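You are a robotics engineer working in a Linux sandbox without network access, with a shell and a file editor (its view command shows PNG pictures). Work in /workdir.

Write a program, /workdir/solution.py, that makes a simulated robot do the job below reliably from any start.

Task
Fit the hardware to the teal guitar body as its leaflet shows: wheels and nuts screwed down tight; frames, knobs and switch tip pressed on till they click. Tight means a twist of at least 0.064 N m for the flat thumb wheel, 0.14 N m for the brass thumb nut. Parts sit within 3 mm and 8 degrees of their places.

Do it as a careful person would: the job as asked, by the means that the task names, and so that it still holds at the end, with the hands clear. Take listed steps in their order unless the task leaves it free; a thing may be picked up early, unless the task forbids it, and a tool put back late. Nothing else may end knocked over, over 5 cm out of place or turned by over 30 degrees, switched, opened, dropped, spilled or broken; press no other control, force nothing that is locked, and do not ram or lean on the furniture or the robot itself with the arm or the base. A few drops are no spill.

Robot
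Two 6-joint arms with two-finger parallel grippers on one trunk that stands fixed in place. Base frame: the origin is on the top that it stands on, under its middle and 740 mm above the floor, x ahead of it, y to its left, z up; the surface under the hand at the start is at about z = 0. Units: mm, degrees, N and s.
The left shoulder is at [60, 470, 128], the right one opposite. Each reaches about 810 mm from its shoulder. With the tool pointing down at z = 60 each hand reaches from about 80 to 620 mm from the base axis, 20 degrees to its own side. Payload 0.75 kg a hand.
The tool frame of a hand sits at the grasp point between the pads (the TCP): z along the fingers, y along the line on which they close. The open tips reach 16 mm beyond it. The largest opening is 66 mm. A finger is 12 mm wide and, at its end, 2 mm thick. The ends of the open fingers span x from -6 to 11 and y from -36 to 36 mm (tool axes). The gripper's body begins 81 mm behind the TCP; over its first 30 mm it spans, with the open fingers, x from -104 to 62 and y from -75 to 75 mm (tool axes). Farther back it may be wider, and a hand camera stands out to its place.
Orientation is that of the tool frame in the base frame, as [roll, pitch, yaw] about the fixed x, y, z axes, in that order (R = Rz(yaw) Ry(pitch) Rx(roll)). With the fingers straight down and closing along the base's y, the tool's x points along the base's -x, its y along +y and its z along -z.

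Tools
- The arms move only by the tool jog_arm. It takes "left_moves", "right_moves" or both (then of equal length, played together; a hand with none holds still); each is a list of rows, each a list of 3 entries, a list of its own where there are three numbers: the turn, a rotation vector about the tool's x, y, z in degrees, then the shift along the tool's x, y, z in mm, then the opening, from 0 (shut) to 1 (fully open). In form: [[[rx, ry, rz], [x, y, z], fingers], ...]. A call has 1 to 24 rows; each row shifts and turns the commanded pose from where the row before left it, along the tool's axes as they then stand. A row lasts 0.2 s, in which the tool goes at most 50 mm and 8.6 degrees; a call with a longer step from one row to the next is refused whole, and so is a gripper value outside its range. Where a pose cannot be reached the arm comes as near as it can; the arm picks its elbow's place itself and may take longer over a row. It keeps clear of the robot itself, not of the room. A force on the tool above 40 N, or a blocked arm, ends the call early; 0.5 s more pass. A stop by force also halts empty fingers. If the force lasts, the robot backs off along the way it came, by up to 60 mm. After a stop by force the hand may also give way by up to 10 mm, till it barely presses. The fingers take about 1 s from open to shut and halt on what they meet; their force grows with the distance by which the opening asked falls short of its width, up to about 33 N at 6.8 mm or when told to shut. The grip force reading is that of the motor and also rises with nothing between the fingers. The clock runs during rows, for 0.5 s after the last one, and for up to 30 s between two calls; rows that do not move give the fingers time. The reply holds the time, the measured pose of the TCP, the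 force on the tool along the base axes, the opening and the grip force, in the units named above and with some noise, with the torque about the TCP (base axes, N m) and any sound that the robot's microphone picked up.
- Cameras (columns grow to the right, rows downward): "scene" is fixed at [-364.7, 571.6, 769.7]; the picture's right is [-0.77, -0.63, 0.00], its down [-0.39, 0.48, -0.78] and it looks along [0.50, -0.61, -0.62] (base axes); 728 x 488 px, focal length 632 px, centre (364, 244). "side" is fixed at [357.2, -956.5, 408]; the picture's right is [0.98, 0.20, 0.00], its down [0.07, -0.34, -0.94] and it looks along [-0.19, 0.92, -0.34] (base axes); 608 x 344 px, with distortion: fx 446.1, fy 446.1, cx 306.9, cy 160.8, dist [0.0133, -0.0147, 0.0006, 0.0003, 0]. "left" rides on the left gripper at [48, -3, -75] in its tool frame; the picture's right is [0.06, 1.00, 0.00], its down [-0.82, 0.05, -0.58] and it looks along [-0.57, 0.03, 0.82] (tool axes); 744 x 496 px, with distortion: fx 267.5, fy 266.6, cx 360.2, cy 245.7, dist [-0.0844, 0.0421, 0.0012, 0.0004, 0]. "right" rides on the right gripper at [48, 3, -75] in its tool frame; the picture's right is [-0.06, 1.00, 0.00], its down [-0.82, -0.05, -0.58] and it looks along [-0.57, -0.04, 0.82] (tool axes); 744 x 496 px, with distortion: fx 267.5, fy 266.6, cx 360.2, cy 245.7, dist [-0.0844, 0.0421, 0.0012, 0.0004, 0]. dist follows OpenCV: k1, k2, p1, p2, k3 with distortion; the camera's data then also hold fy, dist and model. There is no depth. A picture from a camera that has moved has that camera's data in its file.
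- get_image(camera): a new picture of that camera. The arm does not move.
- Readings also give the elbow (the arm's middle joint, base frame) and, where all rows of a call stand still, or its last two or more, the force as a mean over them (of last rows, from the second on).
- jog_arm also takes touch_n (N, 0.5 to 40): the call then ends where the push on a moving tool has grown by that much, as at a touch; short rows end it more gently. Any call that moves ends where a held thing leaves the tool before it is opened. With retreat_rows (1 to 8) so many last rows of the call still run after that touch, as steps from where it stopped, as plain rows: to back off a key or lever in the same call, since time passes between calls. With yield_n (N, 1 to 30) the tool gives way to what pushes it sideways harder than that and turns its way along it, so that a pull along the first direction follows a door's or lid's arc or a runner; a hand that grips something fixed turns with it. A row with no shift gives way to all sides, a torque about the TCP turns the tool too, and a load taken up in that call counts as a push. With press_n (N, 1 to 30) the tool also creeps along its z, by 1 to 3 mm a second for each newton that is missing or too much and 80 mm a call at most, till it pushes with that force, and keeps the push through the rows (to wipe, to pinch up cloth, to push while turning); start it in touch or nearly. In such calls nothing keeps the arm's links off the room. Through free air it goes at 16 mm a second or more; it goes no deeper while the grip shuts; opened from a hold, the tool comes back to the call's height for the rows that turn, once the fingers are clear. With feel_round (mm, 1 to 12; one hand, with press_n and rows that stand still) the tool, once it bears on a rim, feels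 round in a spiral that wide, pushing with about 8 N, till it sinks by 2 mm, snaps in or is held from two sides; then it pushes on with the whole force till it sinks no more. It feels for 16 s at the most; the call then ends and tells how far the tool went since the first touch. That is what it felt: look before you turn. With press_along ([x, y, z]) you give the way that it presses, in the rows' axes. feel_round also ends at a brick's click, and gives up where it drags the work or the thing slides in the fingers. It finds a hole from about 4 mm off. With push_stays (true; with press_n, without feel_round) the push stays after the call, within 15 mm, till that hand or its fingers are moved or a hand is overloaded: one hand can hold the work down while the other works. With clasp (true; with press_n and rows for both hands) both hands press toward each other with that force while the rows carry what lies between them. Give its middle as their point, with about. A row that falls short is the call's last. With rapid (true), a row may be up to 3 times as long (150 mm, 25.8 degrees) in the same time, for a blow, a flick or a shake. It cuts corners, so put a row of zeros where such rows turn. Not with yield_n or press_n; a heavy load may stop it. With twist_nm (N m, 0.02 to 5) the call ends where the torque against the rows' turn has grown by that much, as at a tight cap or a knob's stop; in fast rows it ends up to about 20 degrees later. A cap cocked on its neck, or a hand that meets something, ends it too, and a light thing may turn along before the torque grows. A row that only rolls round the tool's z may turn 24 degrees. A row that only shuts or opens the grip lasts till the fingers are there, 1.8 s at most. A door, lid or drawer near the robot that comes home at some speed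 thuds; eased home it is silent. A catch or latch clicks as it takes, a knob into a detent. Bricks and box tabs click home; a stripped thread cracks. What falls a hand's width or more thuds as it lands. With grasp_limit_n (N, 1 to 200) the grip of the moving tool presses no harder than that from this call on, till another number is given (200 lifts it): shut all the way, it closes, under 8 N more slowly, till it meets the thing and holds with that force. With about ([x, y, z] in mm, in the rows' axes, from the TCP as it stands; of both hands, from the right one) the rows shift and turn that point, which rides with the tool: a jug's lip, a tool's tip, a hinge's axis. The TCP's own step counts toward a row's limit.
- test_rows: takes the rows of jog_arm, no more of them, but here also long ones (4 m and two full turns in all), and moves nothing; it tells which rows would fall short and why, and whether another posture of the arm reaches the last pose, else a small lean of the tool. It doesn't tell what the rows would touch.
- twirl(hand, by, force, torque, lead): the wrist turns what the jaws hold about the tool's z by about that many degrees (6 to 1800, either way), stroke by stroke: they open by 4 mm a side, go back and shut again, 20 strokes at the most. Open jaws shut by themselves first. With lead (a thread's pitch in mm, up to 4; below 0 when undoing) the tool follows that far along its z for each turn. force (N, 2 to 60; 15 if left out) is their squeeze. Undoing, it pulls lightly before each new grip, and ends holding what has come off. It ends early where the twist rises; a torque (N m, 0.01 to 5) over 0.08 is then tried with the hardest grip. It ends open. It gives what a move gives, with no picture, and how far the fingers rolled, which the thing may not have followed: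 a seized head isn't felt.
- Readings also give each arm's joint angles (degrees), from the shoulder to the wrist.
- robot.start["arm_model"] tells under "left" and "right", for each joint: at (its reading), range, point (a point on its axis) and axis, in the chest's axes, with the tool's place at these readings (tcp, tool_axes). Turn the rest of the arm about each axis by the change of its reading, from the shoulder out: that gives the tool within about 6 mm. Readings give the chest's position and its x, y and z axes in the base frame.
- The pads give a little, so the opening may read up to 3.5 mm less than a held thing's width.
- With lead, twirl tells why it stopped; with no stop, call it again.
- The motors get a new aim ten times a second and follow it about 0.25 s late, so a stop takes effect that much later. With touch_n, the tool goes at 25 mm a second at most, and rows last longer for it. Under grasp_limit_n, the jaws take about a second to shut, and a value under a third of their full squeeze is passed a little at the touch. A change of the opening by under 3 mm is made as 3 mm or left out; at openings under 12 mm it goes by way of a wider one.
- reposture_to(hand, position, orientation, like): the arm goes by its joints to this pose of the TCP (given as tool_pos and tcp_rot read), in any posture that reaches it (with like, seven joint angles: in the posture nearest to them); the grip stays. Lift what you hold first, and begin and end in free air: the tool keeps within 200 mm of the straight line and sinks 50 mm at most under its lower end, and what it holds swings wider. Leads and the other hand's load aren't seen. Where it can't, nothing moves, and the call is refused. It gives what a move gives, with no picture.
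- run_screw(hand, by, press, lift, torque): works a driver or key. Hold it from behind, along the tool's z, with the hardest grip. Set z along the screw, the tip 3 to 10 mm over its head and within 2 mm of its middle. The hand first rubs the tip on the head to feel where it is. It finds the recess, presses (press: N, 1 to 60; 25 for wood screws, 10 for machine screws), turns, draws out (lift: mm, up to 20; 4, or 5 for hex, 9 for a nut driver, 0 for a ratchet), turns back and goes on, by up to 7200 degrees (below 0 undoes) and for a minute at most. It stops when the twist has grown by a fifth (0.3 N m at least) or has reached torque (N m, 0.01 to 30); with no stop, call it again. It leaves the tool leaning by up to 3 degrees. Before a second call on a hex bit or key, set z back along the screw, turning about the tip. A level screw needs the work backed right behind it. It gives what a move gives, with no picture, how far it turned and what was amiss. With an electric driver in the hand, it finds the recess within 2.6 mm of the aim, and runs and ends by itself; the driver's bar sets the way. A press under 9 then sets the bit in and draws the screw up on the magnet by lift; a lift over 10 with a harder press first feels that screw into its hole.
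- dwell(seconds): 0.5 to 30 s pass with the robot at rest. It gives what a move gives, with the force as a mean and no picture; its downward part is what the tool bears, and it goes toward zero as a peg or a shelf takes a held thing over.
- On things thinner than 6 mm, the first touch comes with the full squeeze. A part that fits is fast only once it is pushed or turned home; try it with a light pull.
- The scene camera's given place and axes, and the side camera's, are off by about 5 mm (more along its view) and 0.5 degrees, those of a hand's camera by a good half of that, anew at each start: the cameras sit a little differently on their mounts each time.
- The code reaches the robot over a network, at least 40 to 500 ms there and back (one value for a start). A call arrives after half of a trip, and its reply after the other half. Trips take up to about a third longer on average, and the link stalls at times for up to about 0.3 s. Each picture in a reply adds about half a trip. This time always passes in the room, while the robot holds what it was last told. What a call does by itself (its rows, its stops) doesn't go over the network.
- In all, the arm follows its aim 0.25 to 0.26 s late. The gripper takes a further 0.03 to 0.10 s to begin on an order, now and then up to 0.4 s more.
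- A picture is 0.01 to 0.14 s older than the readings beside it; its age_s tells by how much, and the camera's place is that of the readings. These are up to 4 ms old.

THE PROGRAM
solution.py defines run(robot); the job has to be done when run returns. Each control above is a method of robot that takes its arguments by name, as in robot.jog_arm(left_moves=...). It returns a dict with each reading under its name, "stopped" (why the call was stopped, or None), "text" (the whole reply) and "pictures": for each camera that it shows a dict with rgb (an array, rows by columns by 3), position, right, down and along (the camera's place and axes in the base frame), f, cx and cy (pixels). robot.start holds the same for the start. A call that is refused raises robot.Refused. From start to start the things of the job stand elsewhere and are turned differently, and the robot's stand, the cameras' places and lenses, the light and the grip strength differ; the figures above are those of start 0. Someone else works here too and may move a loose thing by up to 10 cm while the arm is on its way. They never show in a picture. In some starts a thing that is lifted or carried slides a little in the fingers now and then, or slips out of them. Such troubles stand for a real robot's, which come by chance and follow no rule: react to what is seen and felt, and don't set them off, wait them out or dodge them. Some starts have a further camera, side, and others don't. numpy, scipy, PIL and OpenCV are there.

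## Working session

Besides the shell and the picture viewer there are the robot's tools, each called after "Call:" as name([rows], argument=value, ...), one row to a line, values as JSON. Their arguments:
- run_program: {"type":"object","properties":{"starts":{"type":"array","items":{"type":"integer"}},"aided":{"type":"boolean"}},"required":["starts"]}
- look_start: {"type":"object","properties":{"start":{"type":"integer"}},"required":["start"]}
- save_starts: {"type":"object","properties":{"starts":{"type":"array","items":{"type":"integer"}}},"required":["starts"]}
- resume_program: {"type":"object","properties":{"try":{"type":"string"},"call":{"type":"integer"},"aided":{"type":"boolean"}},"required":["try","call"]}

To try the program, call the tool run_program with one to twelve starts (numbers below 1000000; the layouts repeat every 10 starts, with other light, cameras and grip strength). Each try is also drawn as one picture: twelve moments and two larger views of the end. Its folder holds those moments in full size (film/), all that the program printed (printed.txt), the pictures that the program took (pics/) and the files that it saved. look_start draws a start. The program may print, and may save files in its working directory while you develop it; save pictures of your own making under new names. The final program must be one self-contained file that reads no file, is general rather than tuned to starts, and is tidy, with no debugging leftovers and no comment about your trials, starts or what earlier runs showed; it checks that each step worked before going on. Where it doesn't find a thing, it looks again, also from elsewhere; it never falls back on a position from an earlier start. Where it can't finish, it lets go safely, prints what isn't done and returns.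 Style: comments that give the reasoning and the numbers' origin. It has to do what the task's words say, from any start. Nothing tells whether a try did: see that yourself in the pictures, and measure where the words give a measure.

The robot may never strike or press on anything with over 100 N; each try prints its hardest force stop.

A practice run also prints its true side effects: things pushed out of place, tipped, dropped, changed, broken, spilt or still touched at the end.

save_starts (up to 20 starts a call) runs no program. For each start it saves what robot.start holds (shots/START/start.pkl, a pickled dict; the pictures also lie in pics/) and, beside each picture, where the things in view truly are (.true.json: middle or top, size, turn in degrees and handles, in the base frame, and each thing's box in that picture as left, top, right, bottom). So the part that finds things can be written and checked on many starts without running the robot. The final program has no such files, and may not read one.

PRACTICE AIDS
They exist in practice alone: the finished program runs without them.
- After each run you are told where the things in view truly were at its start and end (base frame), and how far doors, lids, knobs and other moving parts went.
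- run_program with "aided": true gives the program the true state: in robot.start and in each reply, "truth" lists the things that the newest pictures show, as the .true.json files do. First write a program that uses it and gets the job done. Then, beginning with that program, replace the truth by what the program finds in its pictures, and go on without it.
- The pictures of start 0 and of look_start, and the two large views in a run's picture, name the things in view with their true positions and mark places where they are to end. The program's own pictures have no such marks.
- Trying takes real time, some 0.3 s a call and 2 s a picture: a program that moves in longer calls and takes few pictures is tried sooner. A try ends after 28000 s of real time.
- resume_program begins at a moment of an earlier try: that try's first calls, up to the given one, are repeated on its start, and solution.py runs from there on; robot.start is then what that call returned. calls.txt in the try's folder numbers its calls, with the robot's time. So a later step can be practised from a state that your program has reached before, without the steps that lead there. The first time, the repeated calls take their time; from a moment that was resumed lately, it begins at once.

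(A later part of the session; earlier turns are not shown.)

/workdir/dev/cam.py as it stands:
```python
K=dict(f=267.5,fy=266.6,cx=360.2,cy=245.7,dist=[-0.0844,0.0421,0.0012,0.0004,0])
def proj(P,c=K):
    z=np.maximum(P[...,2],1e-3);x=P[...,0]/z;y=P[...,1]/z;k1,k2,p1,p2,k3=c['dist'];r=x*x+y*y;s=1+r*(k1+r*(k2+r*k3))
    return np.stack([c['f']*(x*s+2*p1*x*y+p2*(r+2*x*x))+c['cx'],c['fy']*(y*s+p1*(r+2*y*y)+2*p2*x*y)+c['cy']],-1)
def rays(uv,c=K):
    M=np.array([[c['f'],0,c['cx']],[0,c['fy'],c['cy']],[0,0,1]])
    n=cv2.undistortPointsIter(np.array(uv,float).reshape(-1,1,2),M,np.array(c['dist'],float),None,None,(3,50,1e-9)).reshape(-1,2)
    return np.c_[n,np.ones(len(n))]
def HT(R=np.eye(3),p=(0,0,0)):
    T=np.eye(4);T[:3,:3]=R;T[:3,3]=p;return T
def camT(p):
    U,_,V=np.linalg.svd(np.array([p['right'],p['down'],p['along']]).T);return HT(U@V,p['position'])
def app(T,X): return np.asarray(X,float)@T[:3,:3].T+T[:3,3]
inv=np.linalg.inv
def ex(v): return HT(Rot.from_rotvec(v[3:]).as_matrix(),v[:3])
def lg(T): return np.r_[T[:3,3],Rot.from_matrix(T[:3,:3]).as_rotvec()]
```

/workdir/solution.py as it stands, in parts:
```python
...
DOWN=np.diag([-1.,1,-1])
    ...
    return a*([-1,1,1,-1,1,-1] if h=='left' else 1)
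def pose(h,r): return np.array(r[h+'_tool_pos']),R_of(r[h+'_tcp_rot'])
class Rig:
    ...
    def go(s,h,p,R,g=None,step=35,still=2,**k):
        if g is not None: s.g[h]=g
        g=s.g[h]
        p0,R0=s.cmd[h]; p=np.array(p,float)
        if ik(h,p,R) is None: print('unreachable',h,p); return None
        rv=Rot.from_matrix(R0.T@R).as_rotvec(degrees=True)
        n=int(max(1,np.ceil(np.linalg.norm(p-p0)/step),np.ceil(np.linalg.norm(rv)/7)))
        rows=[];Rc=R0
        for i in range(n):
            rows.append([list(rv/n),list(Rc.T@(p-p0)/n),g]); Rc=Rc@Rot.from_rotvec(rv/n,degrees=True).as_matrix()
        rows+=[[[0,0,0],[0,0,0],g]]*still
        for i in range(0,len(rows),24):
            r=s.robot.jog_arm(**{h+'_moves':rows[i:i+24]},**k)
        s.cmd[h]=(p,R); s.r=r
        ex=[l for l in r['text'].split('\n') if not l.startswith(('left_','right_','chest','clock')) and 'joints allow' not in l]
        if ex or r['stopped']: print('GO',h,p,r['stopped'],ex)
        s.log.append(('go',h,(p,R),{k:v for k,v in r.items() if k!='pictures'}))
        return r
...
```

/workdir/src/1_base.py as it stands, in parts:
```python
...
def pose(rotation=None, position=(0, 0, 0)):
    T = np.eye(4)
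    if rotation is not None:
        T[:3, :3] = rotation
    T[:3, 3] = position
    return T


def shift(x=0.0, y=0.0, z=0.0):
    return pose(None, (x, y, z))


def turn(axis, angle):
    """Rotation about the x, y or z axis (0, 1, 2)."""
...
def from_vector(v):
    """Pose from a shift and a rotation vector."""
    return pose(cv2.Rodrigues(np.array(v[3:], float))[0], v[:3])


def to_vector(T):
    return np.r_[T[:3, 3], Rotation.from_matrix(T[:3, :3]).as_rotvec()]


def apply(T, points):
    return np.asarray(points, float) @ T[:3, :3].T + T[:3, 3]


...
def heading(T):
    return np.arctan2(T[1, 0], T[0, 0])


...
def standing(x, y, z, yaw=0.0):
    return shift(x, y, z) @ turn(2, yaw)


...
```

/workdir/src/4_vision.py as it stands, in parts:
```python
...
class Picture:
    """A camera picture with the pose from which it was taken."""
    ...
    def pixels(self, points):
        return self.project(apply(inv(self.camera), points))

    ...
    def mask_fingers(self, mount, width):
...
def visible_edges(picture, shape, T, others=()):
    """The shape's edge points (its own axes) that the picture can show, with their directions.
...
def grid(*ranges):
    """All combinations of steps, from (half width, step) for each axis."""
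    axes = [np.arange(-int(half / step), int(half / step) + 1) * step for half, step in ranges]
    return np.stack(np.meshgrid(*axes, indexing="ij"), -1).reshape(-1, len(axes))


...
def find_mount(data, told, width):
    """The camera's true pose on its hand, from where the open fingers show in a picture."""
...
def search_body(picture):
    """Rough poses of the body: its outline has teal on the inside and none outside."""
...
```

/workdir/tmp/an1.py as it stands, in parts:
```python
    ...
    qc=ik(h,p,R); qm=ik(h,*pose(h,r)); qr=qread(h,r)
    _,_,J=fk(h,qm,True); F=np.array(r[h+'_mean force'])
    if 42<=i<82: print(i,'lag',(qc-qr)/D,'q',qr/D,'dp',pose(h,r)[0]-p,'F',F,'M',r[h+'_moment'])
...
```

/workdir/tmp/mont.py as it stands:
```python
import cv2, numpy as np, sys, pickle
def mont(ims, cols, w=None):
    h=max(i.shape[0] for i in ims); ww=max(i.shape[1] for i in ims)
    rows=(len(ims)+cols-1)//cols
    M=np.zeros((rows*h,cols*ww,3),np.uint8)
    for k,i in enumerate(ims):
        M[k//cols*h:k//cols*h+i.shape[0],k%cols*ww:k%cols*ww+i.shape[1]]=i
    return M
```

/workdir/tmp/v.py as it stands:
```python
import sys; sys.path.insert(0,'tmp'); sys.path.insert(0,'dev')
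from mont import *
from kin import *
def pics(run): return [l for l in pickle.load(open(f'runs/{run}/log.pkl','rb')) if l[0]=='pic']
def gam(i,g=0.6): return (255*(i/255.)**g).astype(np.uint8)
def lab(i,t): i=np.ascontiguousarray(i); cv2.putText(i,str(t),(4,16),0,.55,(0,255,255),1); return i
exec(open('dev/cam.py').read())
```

View /workdir/tmp/a.png

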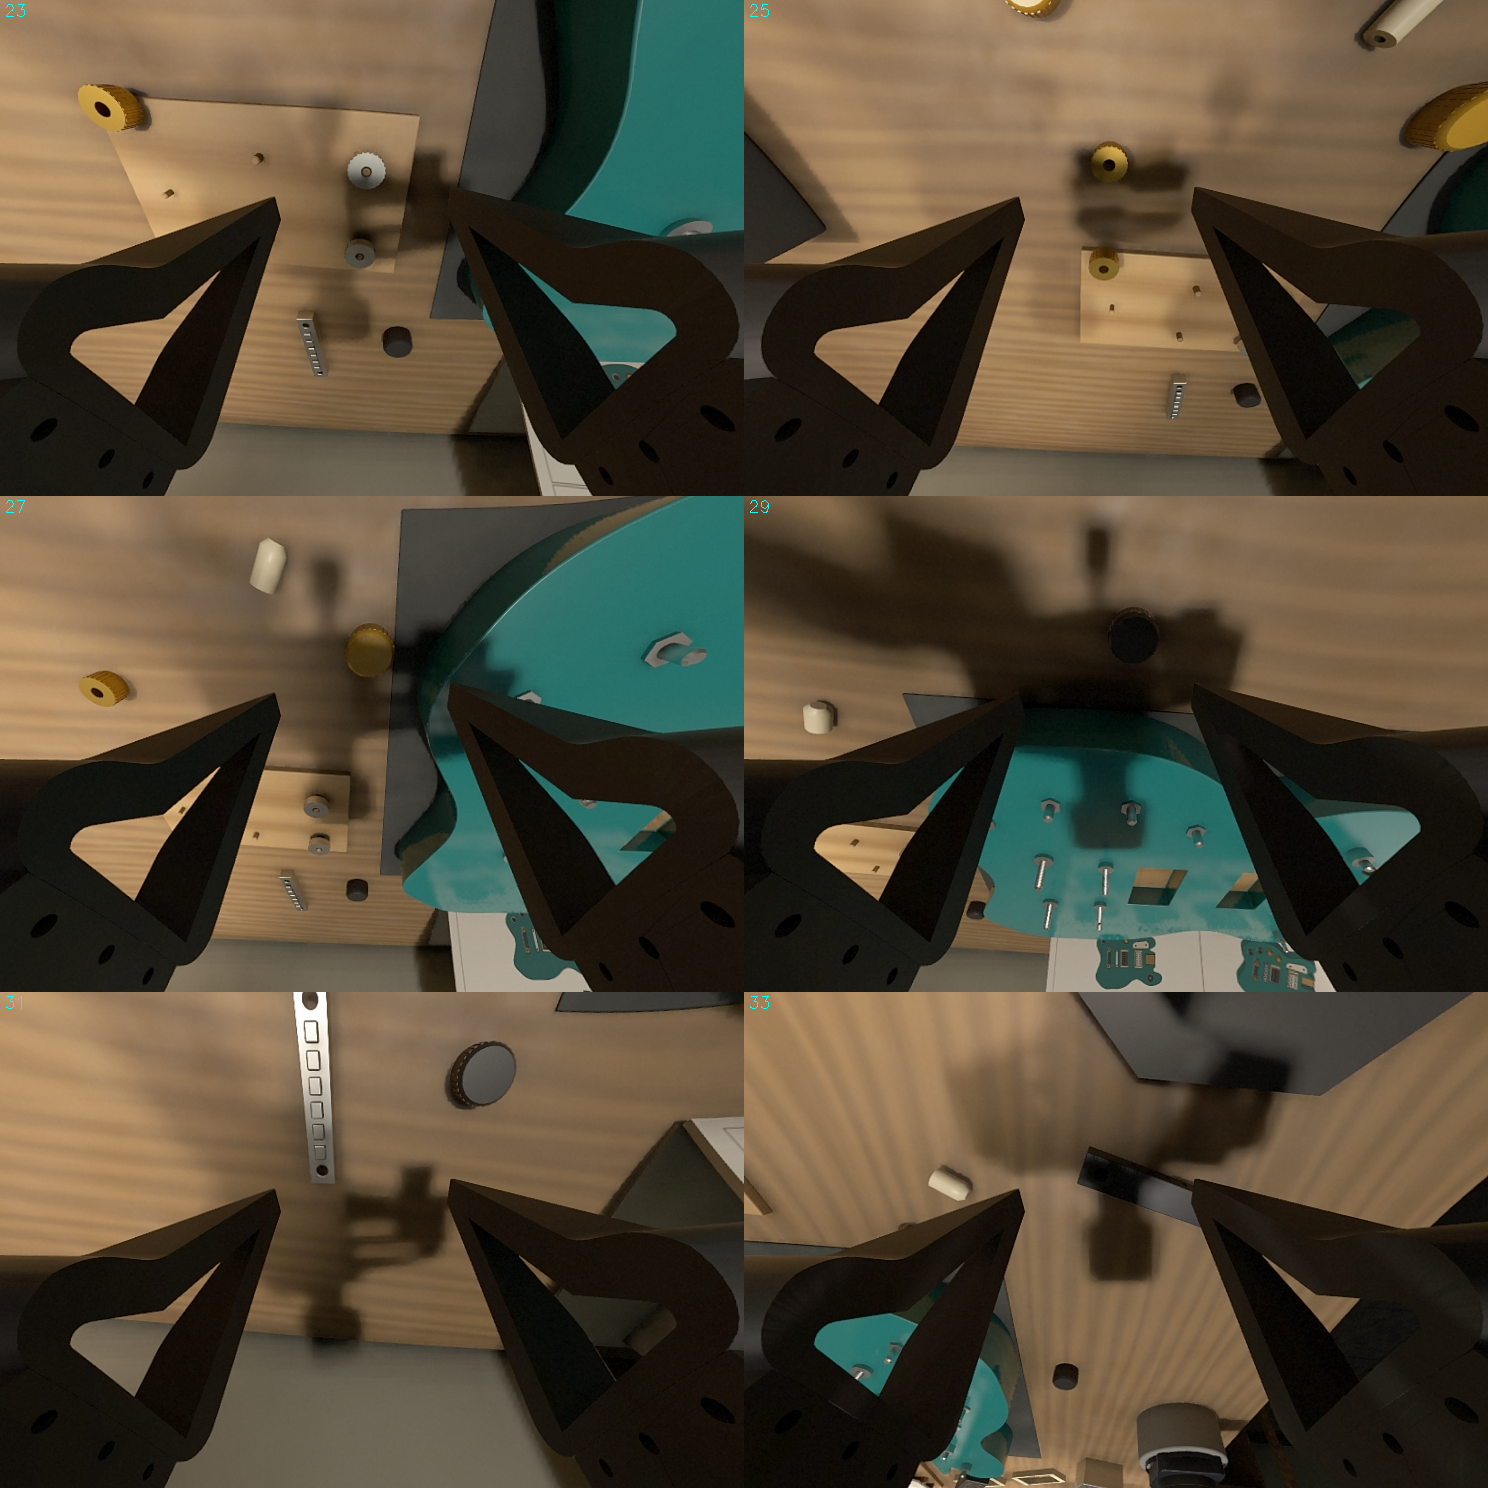

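View /workdir/tmp/b.png

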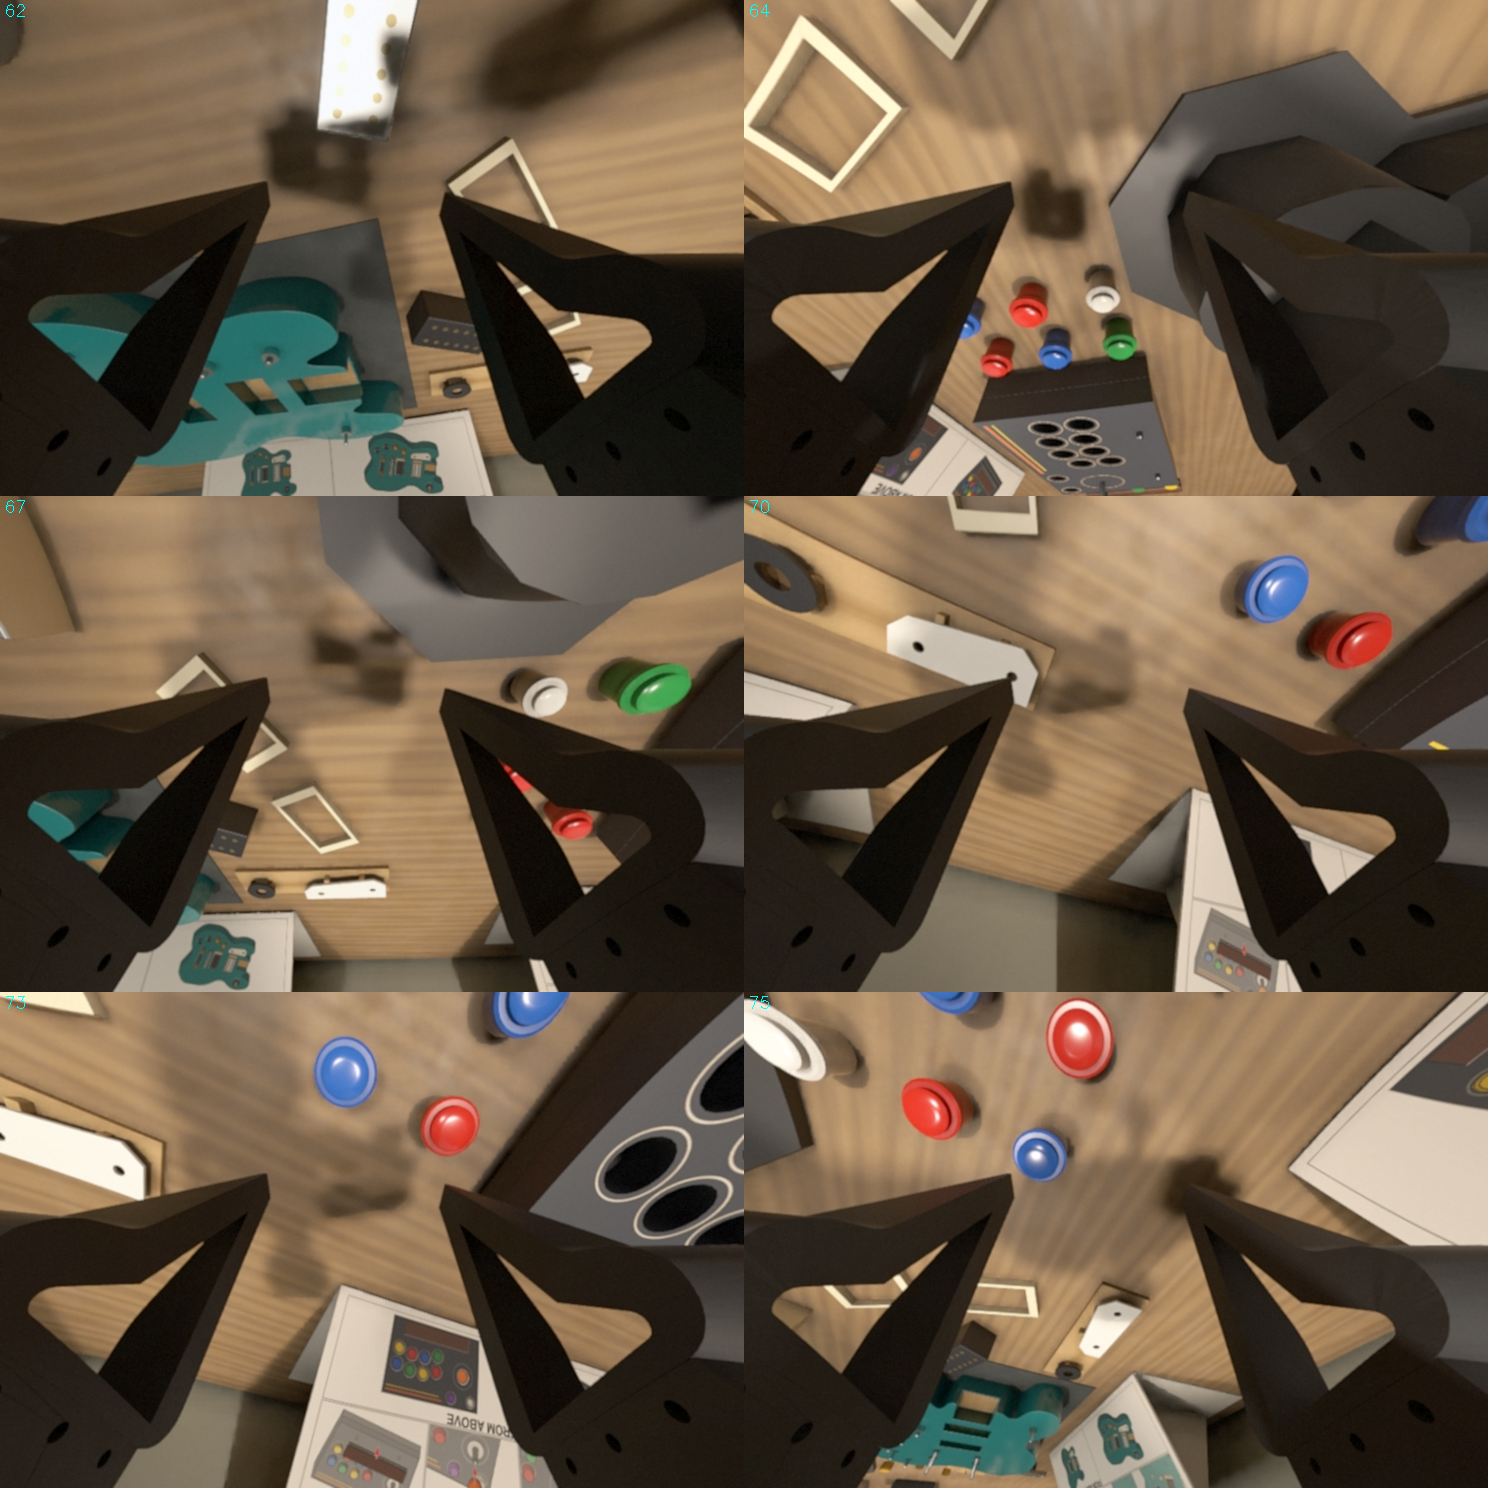

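```bash
cd /workdir && cat > tmp/maps.py <<'E'
import json,glob,cv2,numpy as np
ims=[]
names=set()
for s in range(10):
    T={}
    for ss in (s,s+10):
      for f in glob.glob(f'shots/{ss}/pics/*.true.json'):
        d=json.load(open(f))
        if isinstance(d,dict): 
            if s==0 and ss==0 and 'scene' in f: print({k:str(v)[:600] for k,v in d.items()})
            d=d.get('things',[])
        for t in d: 
            if ss==s: T[t['name'],tuple(t['centre'])]=t
    im=np.full((380,560,3),255,np.uint8)
    px=lambda p:(int(280-p[1]*.5),int(340-p[0]*.5))
    for sh in(470,-470): cv2.circle(im,px((60,sh)),int(591*.5),(200,200,200),1); cv2.circle(im,px((60,sh)),30,(0,0,0),1)
    for t in T.values():
        names.add(t['name'])
        c=np.array(t['centre'][:2]);y=np.radians(t.get('yaw',0));R=np.array([[np.cos(y),-np.sin(y)],[np.sin(y),np.cos(y)]])
        P=[px(c+R@(np.array(k)*t['size'][:2]/2)) for k in((1,1),(1,-1),(-1,-1),(-1,1))]
        cv2.polylines(im,[np.array(P)],True,(0,0,200),1);cv2.putText(im,t['name'].split()[-1][:5],px(c),0,.35,(100,0,0),1)
    cv2.putText(im,str(s),(5,20),0,.7,(0,0,0),2)
    ims.append(im)
ims+=[ims[0]*0]*2
cv2.imwrite('tmp/a.png',np.vstack([np.hstack(ims[i:i+3]) for i in(0,3,6,9)]))
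print(names)
E
python3 tmp/maps.py; python3 - <<'E'
exec(open('/workdir/tmp/v.py').read())
import os;os.chdir('/workdir')
P=pics('006_start0')
for h in('right','left'):
    A=[]
    for l in P:
        if l[1]!=h: continue
        p,R=pose(h,l[3]);c=l[2];Rc=np.array([c['right'],c['down'],c['along']]).T
        A.append(np.r_[R.T@(c['position']-p),Rot.from_matrix(R.T@Rc).as_euler('xyz',degrees=True)])
    A=np.array(A);print(h,A.mean(0),A.std(0),np.abs(A-A.mean(0)).max(0))
E
```

```text
{'time_s': '0.0', 'things': "[{'name': 'silver pickup', 'centre': [85.0, 195.0, 17.0], 'size': [38.0, 70.0, 34.0], 'yaw': 68.0, 'tilt': 0, 'foot_top_z': [0.0, 34.0], 'box': [273, 367, 317, 424]}, {'name': 'black pickup', 'centre': [299.0, 231.0, 17.0], 'size': [38.0, 70.0, 34.0], 'yaw': -29.0, 'tilt': 0, 'foot_top_z': [0.0, 34.0], 'box': [158, 320, 210, 362]}, {'name': 'silver bridge', 'centre': [535.0, -346.0, 7.0], 'size': [14.0, 90.0, 14.0], 'yaw': 93.0, 'tilt': 0, 'foot_top_z': [0.0, 14.0], 'box': [304, 146, 337, 164]}, {'name': 'black tailpiece', 'centre': [77.0, -309.0, 6.0], 'size': [19.0, 104.0, 12.0], 'yaw': -106"}
{'flat thumb wheel', 'black switch ring', 'cream pickup frame', 'black tailpiece', 'silver bridge', 'gold guitar knob', 'brass thumb nut', 'black guitar knob', 'silver pickup', 'white pickguard', 'black pickup'}
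right [ 47.25   3.06 -75.81 -35.04  -0.05  93.37] [0.35 0.4  0.16 0.05 0.06 0.03] [0.72 0.81 0.43 0.11 0.15 0.08]
left [ 48.33  -2.84 -75.01 -35.11  -0.08  86.51] [0.35 0.62 0.23 0.07 0.05 0.04] [1.03 1.11 0.67 0.15 0.12 0.09]
```

View /workdir/tmp/a.png

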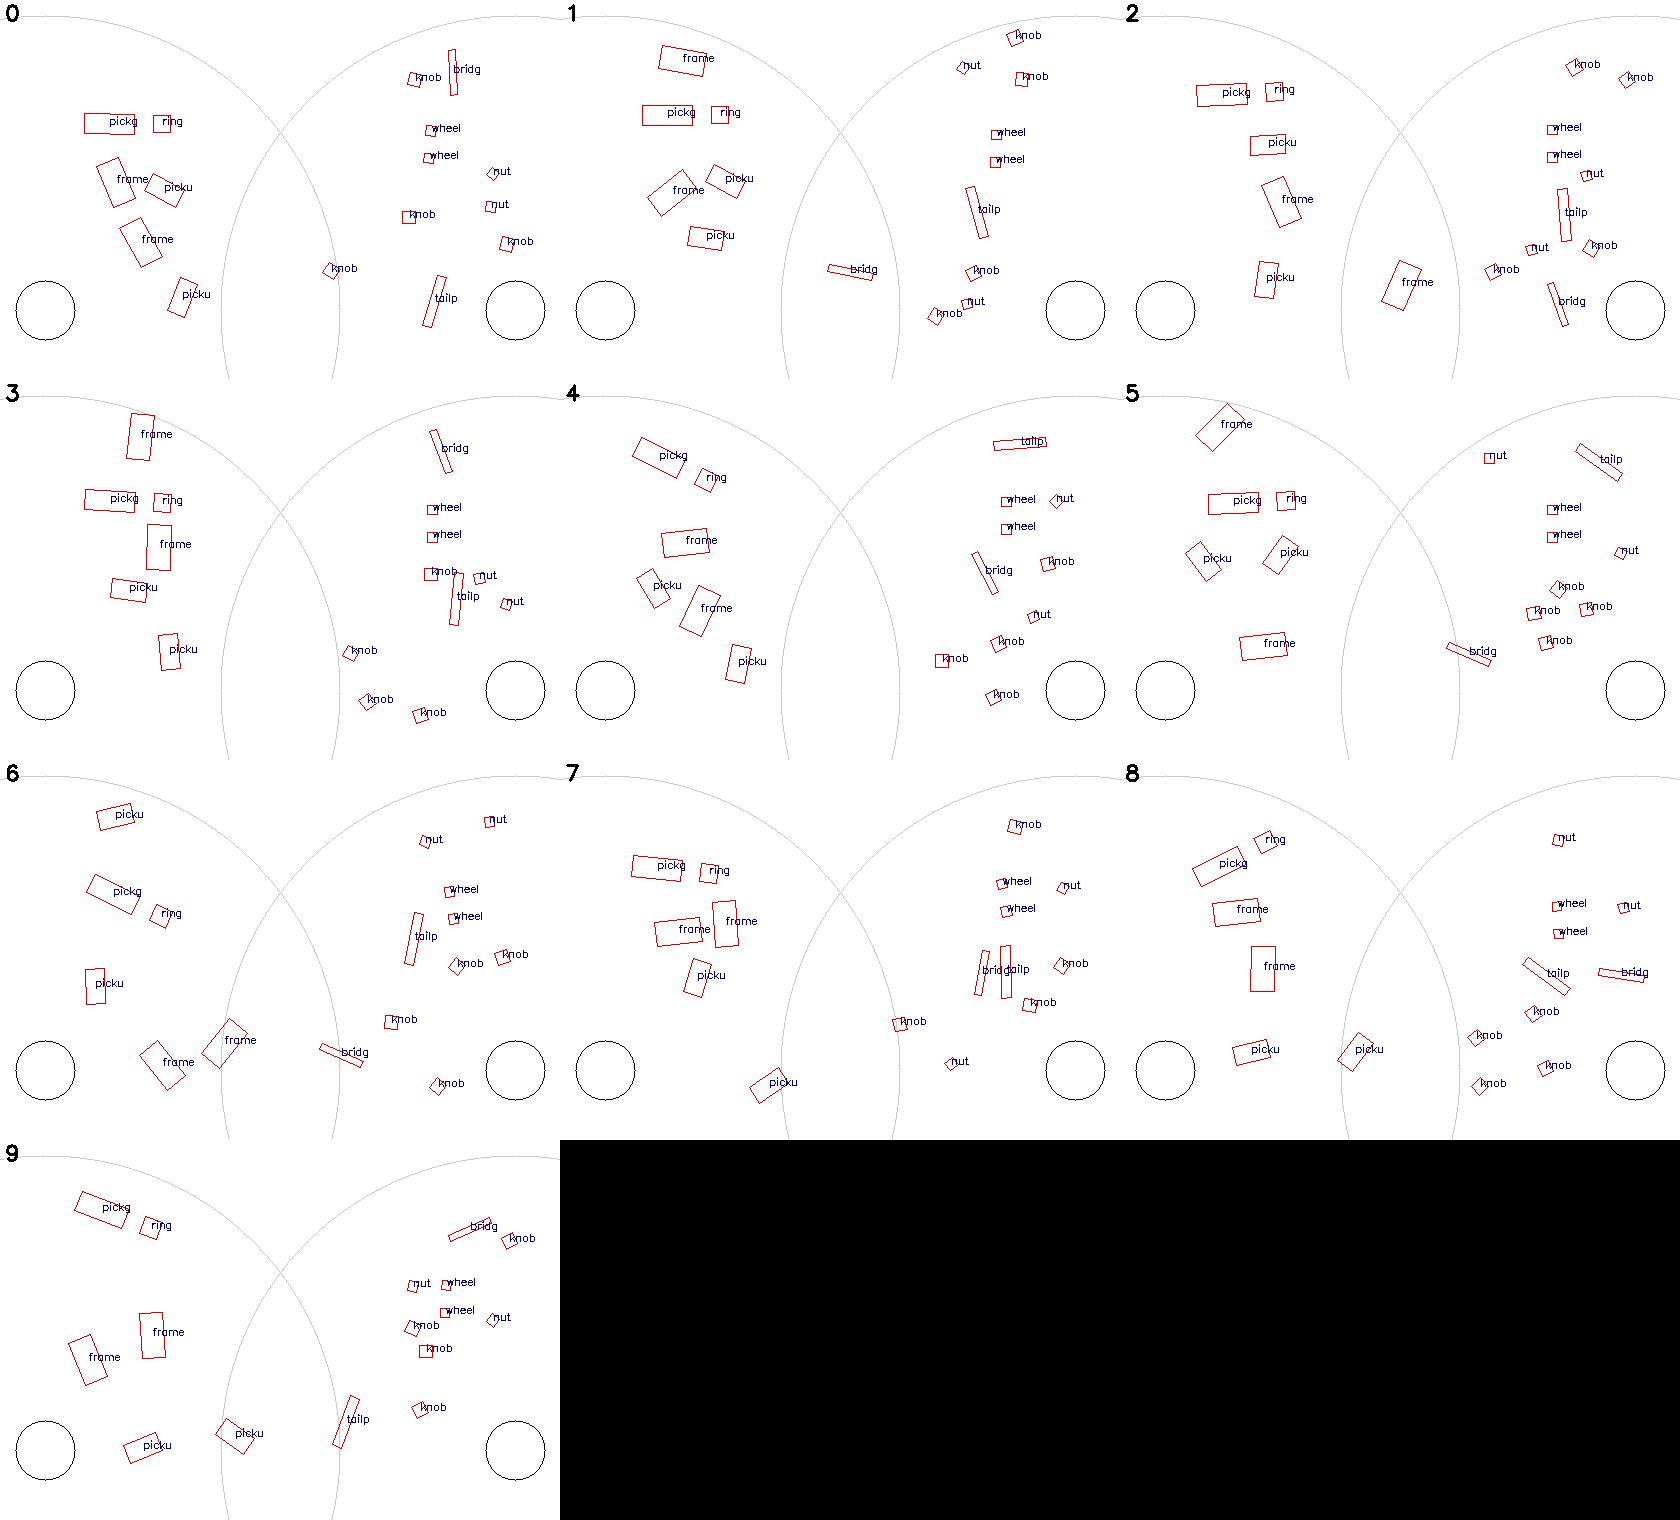

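```bash
cd /workdir && cat > src/5_arm.py <<'E'


# ---------------------------------------------------------------- arms

# Link lengths and joint ranges are those of robot.start["arm_model"], less a few degrees.
UPPER_ARM, ELBOW_OFFSET, FOREARM, HAND = 300.0, 59.55, 300.0, 199.7
JOINT_AXES = (2, 1, 1, 0, 1, 0)
JOINT_RANGES = np.array([(-170, -100, 14, -170, -100, -170), (170, 67, 174, 170, 122, 170)]) * DEG
LINKS = [np.eye(4), np.eye(4), shift(ELBOW_OFFSET, 0, UPPER_ARM) @ turn(1, -np.pi / 2),
         shift(FOREARM), np.eye(4), np.eye(4)]
FLANGE = shift(HAND) @ turn(1, np.pi / 2)
# Friction lets each joint trail its aim by about this much (measured by turning back).
FRICTION = np.array([0.28, 0.55, 0.42, 0.1, 0.1, 0.3]) * DEG
FULL_OPENING = 66.0


class Trouble(Exception):
    """A step did not work; the message says what was seen or felt."""


def between(A, B, count):
    """Poses on the straight way from A to B, without A."""
    spin = to_vector(inv(A) @ B)[3:]
    return [pose((A @ from_vector(np.r_[0, 0, 0, s * spin]))[:3, :3],
                 A[:3, 3] + s * (B[:3, 3] - A[:3, 3])) for s in np.arange(1, count + 1) / count]


class Arm:
    """One arm with its camera.

    The motors' readings are off from the true angles by offsets, which the Survey finds.
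    Poses that go in and out of this class are true ones; q holds the angles as read.
    """

    def __init__(self, robot, side):
        self.robot, self.side = robot, side
        start = robot.start
        self.shoulder = np.add(start["arm_model"][side]["point"][1], start["chest position"])
        self.offsets, self.lag = np.zeros(6), np.zeros(6)
        self.opening = FULL_OPENING
        self.take_readings(start)
        self.told_mount = inv(self.forward(self.q)) @ Picture(start["pictures"][side]).told
        self.mount = self.told_mount

    def frames(self, q):
        """The frames of the six joints, then the tool's."""
        frames = [shift(*self.shoulder)]
        for link, axis, angle in zip(LINKS, JOINT_AXES, q):
            frames.append(frames[-1] @ link @ turn(axis, angle))
        return frames[1:] + [frames[-1] @ FLANGE]

    def forward(self, q):
        return self.frames(q)[-1]

    def inverse(self, T):
        """Joint angles with the elbow up; beyond its reach the arm is stretched toward T."""
        wrist = T[:3, 3] - HAND * T[:3, 2] - self.shoulder
        upper, bend = np.hypot(UPPER_ARM, ELBOW_OFFSET), np.arctan2(ELBOW_OFFSET, UPPER_ARM)
        d = np.clip(norm(wrist), 10, upper + FOREARM - 1e-6)
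        at_shoulder = np.arccos((upper ** 2 + d ** 2 - FOREARM ** 2) / (2 * upper * d))
        at_elbow = np.arccos((upper ** 2 + FOREARM ** 2 - d ** 2) / (2 * upper * FOREARM))
        q1 = np.arctan2(wrist[1], wrist[0])
        q2 = np.arctan2(norm(wrist[:2]), wrist[2]) - at_shoulder - bend
        q3 = np.pi - at_elbow + bend
        M = inv(turn(2, q1) @ turn(1, q2 + q3 - np.pi / 2)) @ T @ inv(FLANGE)
        return np.array([q1, q2, q3, np.arctan2(M[1, 0], -M[2, 0]),
                         np.arccos(np.clip(M[0, 0], -1, 1)), np.arctan2(M[0, 1], M[0, 2])])

    def angles(self, T):
        """The readings at which the tool is truly at T."""
        return self.inverse(T) - self.offsets

    def reaches(self, T):
        q = self.angles(T)
        return bool(np.all(q > JOINT_RANGES[0]) and np.all(q < JOINT_RANGES[1]))

    @property
    def tool(self):
        return self.forward(self.q + self.offsets)

    def take_readings(self, reply):
        read = {key[len(self.side) + 1:]: value for key, value in reply.items()
                if key.startswith(self.side + "_")}
        rotation = Rotation.from_euler("xyz", read["tcp_rot"], degrees=True).as_matrix()
        self.q = self.inverse(pose(rotation, read["tool_pos"]))
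        self.width = read["width"]
        self.force = np.array(read.get("mean force", read["force"]))
        self.text, self.stopped = reply["text"], reply["stopped"]

    def rows(self, path):
        """Rows that take the readings along a path of angles, and the lag that they leave.

        A joint that turns back stands still till its aim has crossed the friction, so the
        aim is put ahead by most of it.
        """
        rows, q, lag = [], self.q, self.lag
        for goal in path:
            way = np.sign(goal - q) * (np.abs(goal - q) > 0.015 * DEG)
            ahead = np.where(way, way * np.maximum(way * lag, 0.8 * FRICTION), lag)
            step = to_vector(inv(self.forward(q + lag)) @ self.forward(goal + ahead))
            rows.append([list(step[3:] / DEG), list(step[:3]), self.opening / FULL_OPENING])
            q, lag = goal, ahead
        return rows, lag

    def follow(self, path, rest=1, **options):
        """Play a path of angles; True if nothing stopped the arm."""
        path = list(path) + [path[-1] if len(path) else self.q] * rest
        for first in range(0, len(path), 24):
            piece = path[first:first + 24]
            rows, lag = self.rows(piece)
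            self.take_readings(self.robot.jog_arm(**{self.side + "_moves": rows}, **options))
            self.lag = np.clip(piece[-1] + lag - self.q, -FRICTION, FRICTION)
            if self.stopped:
                return False
        return True

    def line(self, T, pace=25.0, start=None):
        """Angles along a straight way to T, pace mm a row at the most."""
        start = self.tool if start is None else start
        step = to_vector(inv(start) @ T)
        count = int(max(norm(step[:3]) / pace, norm(step[3:]) / (6 * DEG))) + 1
        return [self.angles(P) for P in between(start, T, count)]

    def swing(self, A, B):
        """Angles from A to B with all joints turning evenly, which stays within their ranges."""
        a, b = self.angles(A), self.angles(B)
        marks = [self.forward(q) for q in np.linspace(a, b, 9)]
        steps = np.array([to_vector(inv(P) @ Q) for P, Q in zip(marks, marks[1:])])
        count = 8 * max(norm(steps[:, :3], axis=1).max() / 38, norm(steps[:, 3:], axis=1).max() / (7 * DEG))
        return list(np.linspace(a, b, int(count) + 2)[1:])

    def move(self, T, pace=25.0, **options):
        return self.follow(self.line(T, pace), **options)

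    def settle(self, T, tolerance=0.4, tries=5):
        """Move to T and make up for what friction left; gives the distance that remains."""
        for _ in range(tries):
            miss = to_vector(inv(self.tool) @ T)
            if norm(miss[:3]) < tolerance and norm(miss[3:]) < 0.8 * DEG:
                break
            self.move(T)
        return norm(self.tool[:3, 3] - T[:3, 3])

    def set_fingers(self, opening, **options):
        rest = 2 + int(abs(min(opening, FULL_OPENING) - self.width) / 12)
        self.opening = float(np.clip(opening, 0, FULL_OPENING))
        self.follow([], rest, **options)

    def look(self):
        picture = Picture(self.robot.get_image(camera=self.side)["pictures"][self.side])
        picture.q = self.inverse(picture.told @ inv(self.told_mount))
        self.locate(picture)
        picture.mask_fingers(self.mount, self.width)
        return picture

    def locate(self, picture):
        picture.tool = self.forward(picture.q + self.offsets)
        picture.camera = picture.tool @ self.mount


class Survey:
    """The body's pose and both arms' joint offsets, from all pictures of the body so far."""

    # Doubts before any picture: the body lies level on its mat; the readings are some degrees off.
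    BODY_DOUBT = [100, 100, 1.0, 0.05 * DEG, 0.05 * DEG, 1]
    OFFSET_DOUBT = [1.5 * DEG] * 6
    # What constant offsets leave unexplained in a picture's pose.
    SCATTER = np.diag(np.square([0.3] * 3 + [0.1 * DEG] * 3))

    def __init__(self, arms, body):
        self.arms, self.body, self.sights = arms, body, []

    def add(self, arm, picture, found):
        """Take in a fit of the body, made with the body as its pivot."""
        weight = inv(inv(found.information + 1e-6 * np.eye(6)) + self.SCATTER)
        self.sights.append((arm, picture.q, arm.mount @ inv(picture.camera) @ found.pose, weight))
        for _ in range(2):
            self.improve()

    def improve(self):
        level = standing(*self.body[:2, 3], BODY_HEIGHT, heading(self.body))
        normal = np.diag(1 / np.r_[self.BODY_DOUBT, self.OFFSET_DOUBT * len(self.arms)] ** 2)
        gradient = normal @ np.concatenate([to_vector(inv(level) @ self.body)]
                                           + [arm.offsets for arm in self.arms])
        to_body = inv(self.body)
        for arm, q, seen, weight in self.sights:
            frames = to_body @ np.array(arm.frames(q + arm.offsets))
            axes, first = frames[range(6), :3, JOINT_AXES], 6 + 6 * self.arms.index(arm)
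            J = np.zeros((6, len(normal)))
            J[:, :6] = -np.eye(6)
            J[:, first:first + 6] = np.c_[np.cross(frames[:6, :3, 3], axes), axes].T
            normal += J.T @ weight @ J
            gradient += J.T @ weight @ to_vector(frames[6] @ seen)
        step = -np.linalg.solve(normal, gradient).reshape(-1, 6)
        self.body = self.body @ from_vector(step[0])
        for arm, change in zip(self.arms, step[1:]):
            arm.offsets = arm.offsets + change
E
cat > dev/harness.py <<'E'


# ================================================================ DEV ONLY
import pickle, time, traceback, os
np.set_printoptions(precision=2, suppress=True, linewidth=220)
class Spy:
    def __init__(s, robot):
        s._r = robot; s.start = robot.start; s.Refused = robot.Refused; s.log = []; s.n = 0; s.truth = {}; s.notes = open('notes.txt', 'w')
        s.take(robot.start)
    def take(s, r):
        s.last_truth = r.get('truth')
    def __getattr__(s, name):
        f = getattr(s._r, name)
        def g(**k):
            t = time.time()
            try: r = f(**k)
            except s.Refused as e:
                s.n += 1; note('REFUSED', name, e); raise
            s.n += 1
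            if name == 'get_image': s.take(r)
            s.log.append((s.n, name, k, {a: b for a, b in r.items() if a != 'pictures'} if isinstance(r, dict) else r))
            if name != 'get_image':
                txt = r['text'] if isinstance(r, dict) else str(r)
                ex = [l for l in txt.split('\n') if l and not l.startswith(('left_', 'right_', 'chest', 'clock')) and 'joints allow' not in l]
                if ex or r.get('stopped'): note('  <', name, {a: b for a, b in k.items() if not a.endswith('moves')}, 'STOP:' + str(r.get('stopped')), ' | '.join(ex)[:600])
            return r
        return g
SPY = None
def note(*a):
    print(f'[{SPY.n}]' if SPY else '', *a, file=SPY.notes if SPY else None, flush=True)
def fmt(T):
    return '(%.1f %.1f %.1f|%.1f %.1f %.1f)' % (*T[:3, 3], *Rotation.from_matrix(T[:3, :3]).as_euler('xyz', degrees=True))
def fv(T):
    v = to_vector(T); return '(%.2f %.2f %.2f|%.2f %.2f %.2f)' % (*v[:3], *(v[3:] / DEG))
def overlay(picture, items, name, zoom=2, crop=None):
    im = (255 * (picture.lens['rgb'] / 255.) ** .7).astype(np.uint8)[:, :, ::-1]
    im = cv2.resize(im, None, fx=zoom, fy=zoom, interpolation=cv2.INTER_CUBIC)
    for k, (shape, T) in enumerate(items):
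        pts, _ = visible_edges(picture, shape, T, [it for j, it in enumerate(items) if j != k and hasattr(it[0], 'hides')])
        for u, v in (picture.pixels(apply(T, pts)) + .5) * zoom - .5:
            cv2.circle(im, (int(u * 8), int(v * 8)), 6, [(0, 0, 255), (255, 0, 255), (0, 255, 0), (255, 128, 0)][k % 4], -1, cv2.LINE_AA, 3)
    if crop: im = im[crop[1] * zoom:crop[3] * zoom, crop[0] * zoom:crop[2] * zoom]
    cv2.putText(im, str(name), (4, 16), 0, .55, (0, 255, 255), 1)
    if name: cv2.imwrite(f'o_{SPY.n if SPY else 0:04d}_{name}.jpg', im, [1, 88])
    return im
KEPT = []
def keep(picture, tag='', **extra):
    KEPT.append(dict(n=SPY.n, tag=tag, data=picture.lens, camera=picture.camera, tool=getattr(picture, 'tool', None), q=getattr(picture, 'q', None), free=picture.free > .5, truth=SPY.last_truth, **extra))
def dev(main):
    def run(robot):
        global SPY
        SPY = Spy(robot); t = time.time(); c = time.process_time()
        try: main(SPY)
        except Exception: note(traceback.format_exc()); print(traceback.format_exc()[-700:])
        finally:
            note('real %.0f cpu %.0f' % (time.time() - t, time.process_time() - c))
            pickle.dump(SPY.log, open('log.pkl', 'wb')); pickle.dump(KEPT, open('kept.pkl', 'wb'))
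    return run
E
cat > dev/x1.py <<'E'
def aim(target, yaw, distance):
    R = turn(2, yaw) @ DOWN
    return shift(*(np.array(target) - apply(R, np.array([48, 0, -75]) + distance * np.array([-.33, 0, .944])))) @ R
def travel(arm, T, height=150):
    A = arm.tool
    up, over = shift(z=max(0, height - A[2, 3])) @ A, shift(z=max(0, height - T[2, 3])) @ T
    arm.follow(arm.line(up, 35) + arm.swing(up, over) + arm.line(T, 35, over))
def main(robot):
    arms = [Arm(robot, s) for s in ('left', 'right')]
    L, R = arms
    for i in range(5):
        r = robot.dwell(seconds=0.5); p = robot.get_image(camera='right')['pictures']['right']
        note(r['right_tool_pos'], r['right_tcp_rot'], p['position'], p['along'] * 1000)
    for arm in arms:
        arm.mount, sup = find_mount(robot.start['pictures'][arm.side], arm.told_mount, arm.width); note(arm.side, sup, fv(inv(arm.told_mount) @ arm.mount))
    B = search_body(Picture(robot.start['pictures']['scene'])); note('scene body', fmt(B))
    S = Survey(arms, B)
    for arm, sg in ((R, 1), (L, -1)):
        V = [((0, -40), 45, 260), ((0, -70), 100, 200), ((-70, -60), 0, 170), ((30, -60), 60, 150), ((-80, -90), 130, 150)] if sg > 0 else [((0, 110), 45, 260), ((0, 90), 100, 200), ((-60, 110), 0, 170), ((50, 120), 60, 150), ((-60, 100), 130, 150)]
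        for i, (at, yaw, d) in enumerate(V):
            T = aim(apply(S.body, (*at, 0)), sg * yaw * DEG, d)
            if not arm.reaches(T): note('skip'); continue
            travel(arm, T, 0)
            note('arrive', fv(inv(T) @ arm.tool))
            pic = arm.look(); keep(pic, 'body')
            starts = [S.body]
            if i == 0:
                B = search_body(pic); starts = [shift(*o) @ B for o in grid((8, 8), (8, 8), (0, 1))]
            fs = [fit([pic], BODY, B, [10, 10, 10, .07, .07, .07], reaches=(16, 12, 8, 5, 3, 2, 1.5), prior=S.body) for B in starts]
            f = max(fs, key=lambda f: f.support)
            note(arm.side, i, fv(inv(S.body) @ f.pose), np.array([g.support for g in fs]), f.count)
            if f.support > .8: S.add(arm, pic, f)
            note('    ', fmt(S.body), arm.offsets / DEG)
        rng = np.random.default_rng(1)
        base = standing(*apply(S.body, (0, -70 if sg > 0 else 90, 60)), sg * 1.0) @ DOWN
        for k in range(8):
            T = shift(*(rng.normal(size=3) * (1, 1, 0) * (8, 2, 1, 1, 1, .5, .5, 2)[k])) @ base
            for j in range(5):
                arm.move(T); e = arm.tool[:3, 3] - T[:3, 3]
                note('settle', k, j, e, (arm.q - arm.angles(T)) / DEG, arm.lag / FRICTION)
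                if norm(e) < .3: break
        r = robot.test_rows(**{arm.side + '_moves': arm.rows([arm.angles(standing(100, 0, 20, 0) @ DOWN)])[0]}); note(r)
        r = robot.test_rows(**{arm.side + '_moves': arm.rows([arm.angles(shift(z=20) @ base), arm.angles(standing(200, -sg * 200, 20, 0) @ DOWN)])[0]}); note(r)
        travel(arm, standing(300, -sg * 380, 220) @ DOWN)
run = dev(main)
E
cat > mk.sh <<'E'
#!/bin/bash
# usage: mk.sh [dev script]  -> builds solution.py
cd /workdir
if [ -z "$1" ]; then cat src/[0-9]*.py > solution.py; else cat src/[0-9]*.py dev/harness.py "$@" > solution.py; fi
python3 -m py_compile solution.py && wc -l solution.py
E
chmod +x mk.sh; ./mk.sh dev/x1.py
```

```text
793 solution.py
```

Call:
run_program(starts=[0], aided=true)

```text
start 0: the program ran to its end; ended at 144 s after 116 calls; force stops 0; side effects: none; picture: runs/007_start0/film.png
truly, at the start (base frame, mm): silver pickup middle [85.0, 195.0, 17.0], turned 68.0 degrees; black pickup middle [299.0, 231.0, 17.0], turned -29.0 degrees; silver bridge middle [535.0, -346.0, 7.0], turned 93.0 degrees; black tailpiece middle [77.0, -309.0, 6.0], turned -106.0 degrees; black switch ring middle [432.0, 236.0, 16.0], turned -91.0 degrees; white pickguard middle [432.0, 341.0, 16.0], turned -91.0 degrees; cream pickup frame middle [195.0, 278.0, 5.0], turned -61.0 degrees; cream pickup frame middle [315.0, 328.0, 5.0], turned -68.0 degrees; flat thumb wheel middle [363.0, -298.0, 15.0], turned -94.0 degrees; brass thumb nut middle [266.0, -422.0, 6.0], turned -98.0 degrees; flat thumb wheel middle [418.0, -302.0, 15.0], turned -94.0 degrees; brass thumb nut middle [332.0, -426.0, 12.0], turned 137.0 degrees; gold guitar knob middle [191.0, -454.0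, 8.0], turned -104.0 degrees; gold guitar knob middle [245.0, -258.0, 8.0], turned -179.0 degrees; black guitar knob middle [138.0, -103.0, 8.0], turned 57.0 degrees; black guitar knob middle [520.0, -270.0, 8.0], turned 73.0 degrees
truly, at the end (base frame, mm): silver pickup middle [85.0, 195.0, 17.0], turned 68.0 degrees; black pickup middle [299.0, 231.0, 17.0], turned -29.0 degrees; silver bridge middle [535.0, -346.0, 7.0], turned 93.0 degrees; black tailpiece middle [77.0, -309.0, 6.0], turned -106.0 degrees; black switch ring middle [432.0, 236.0, 16.0], turned -91.0 degrees; white pickguard middle [432.0, 341.0, 16.0], turned -91.0 degrees; cream pickup frame middle [195.0, 278.0, 5.0], turned -61.0 degrees; cream pickup frame middle [315.0, 328.0, 5.0], turned -68.0 degrees; flat thumb wheel middle [363.0, -298.0, 15.0], turned -94.0 degrees; brass thumb nut middle [266.0, -422.0, 6.0], turned -98.0 degrees; flat thumb wheel middle [418.0, -302.0, 15.0], turned -94.0 degrees; brass thumb nut middle [332.0, -426.0, 12.0], turned 137.0 degrees; gold guitar knob middle [191.0, -454.0, 8.0], turned -104.0 degrees; gold guitar knob middle [245.0, -258.0, 8.0], turned -179.0 degrees; black guitar knob middle [138.0, -103.0, 8.0], turned 57.0 degrees; black guitar knob middle [520.0, -270.0, 8.0], turned 73.0 degrees
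```

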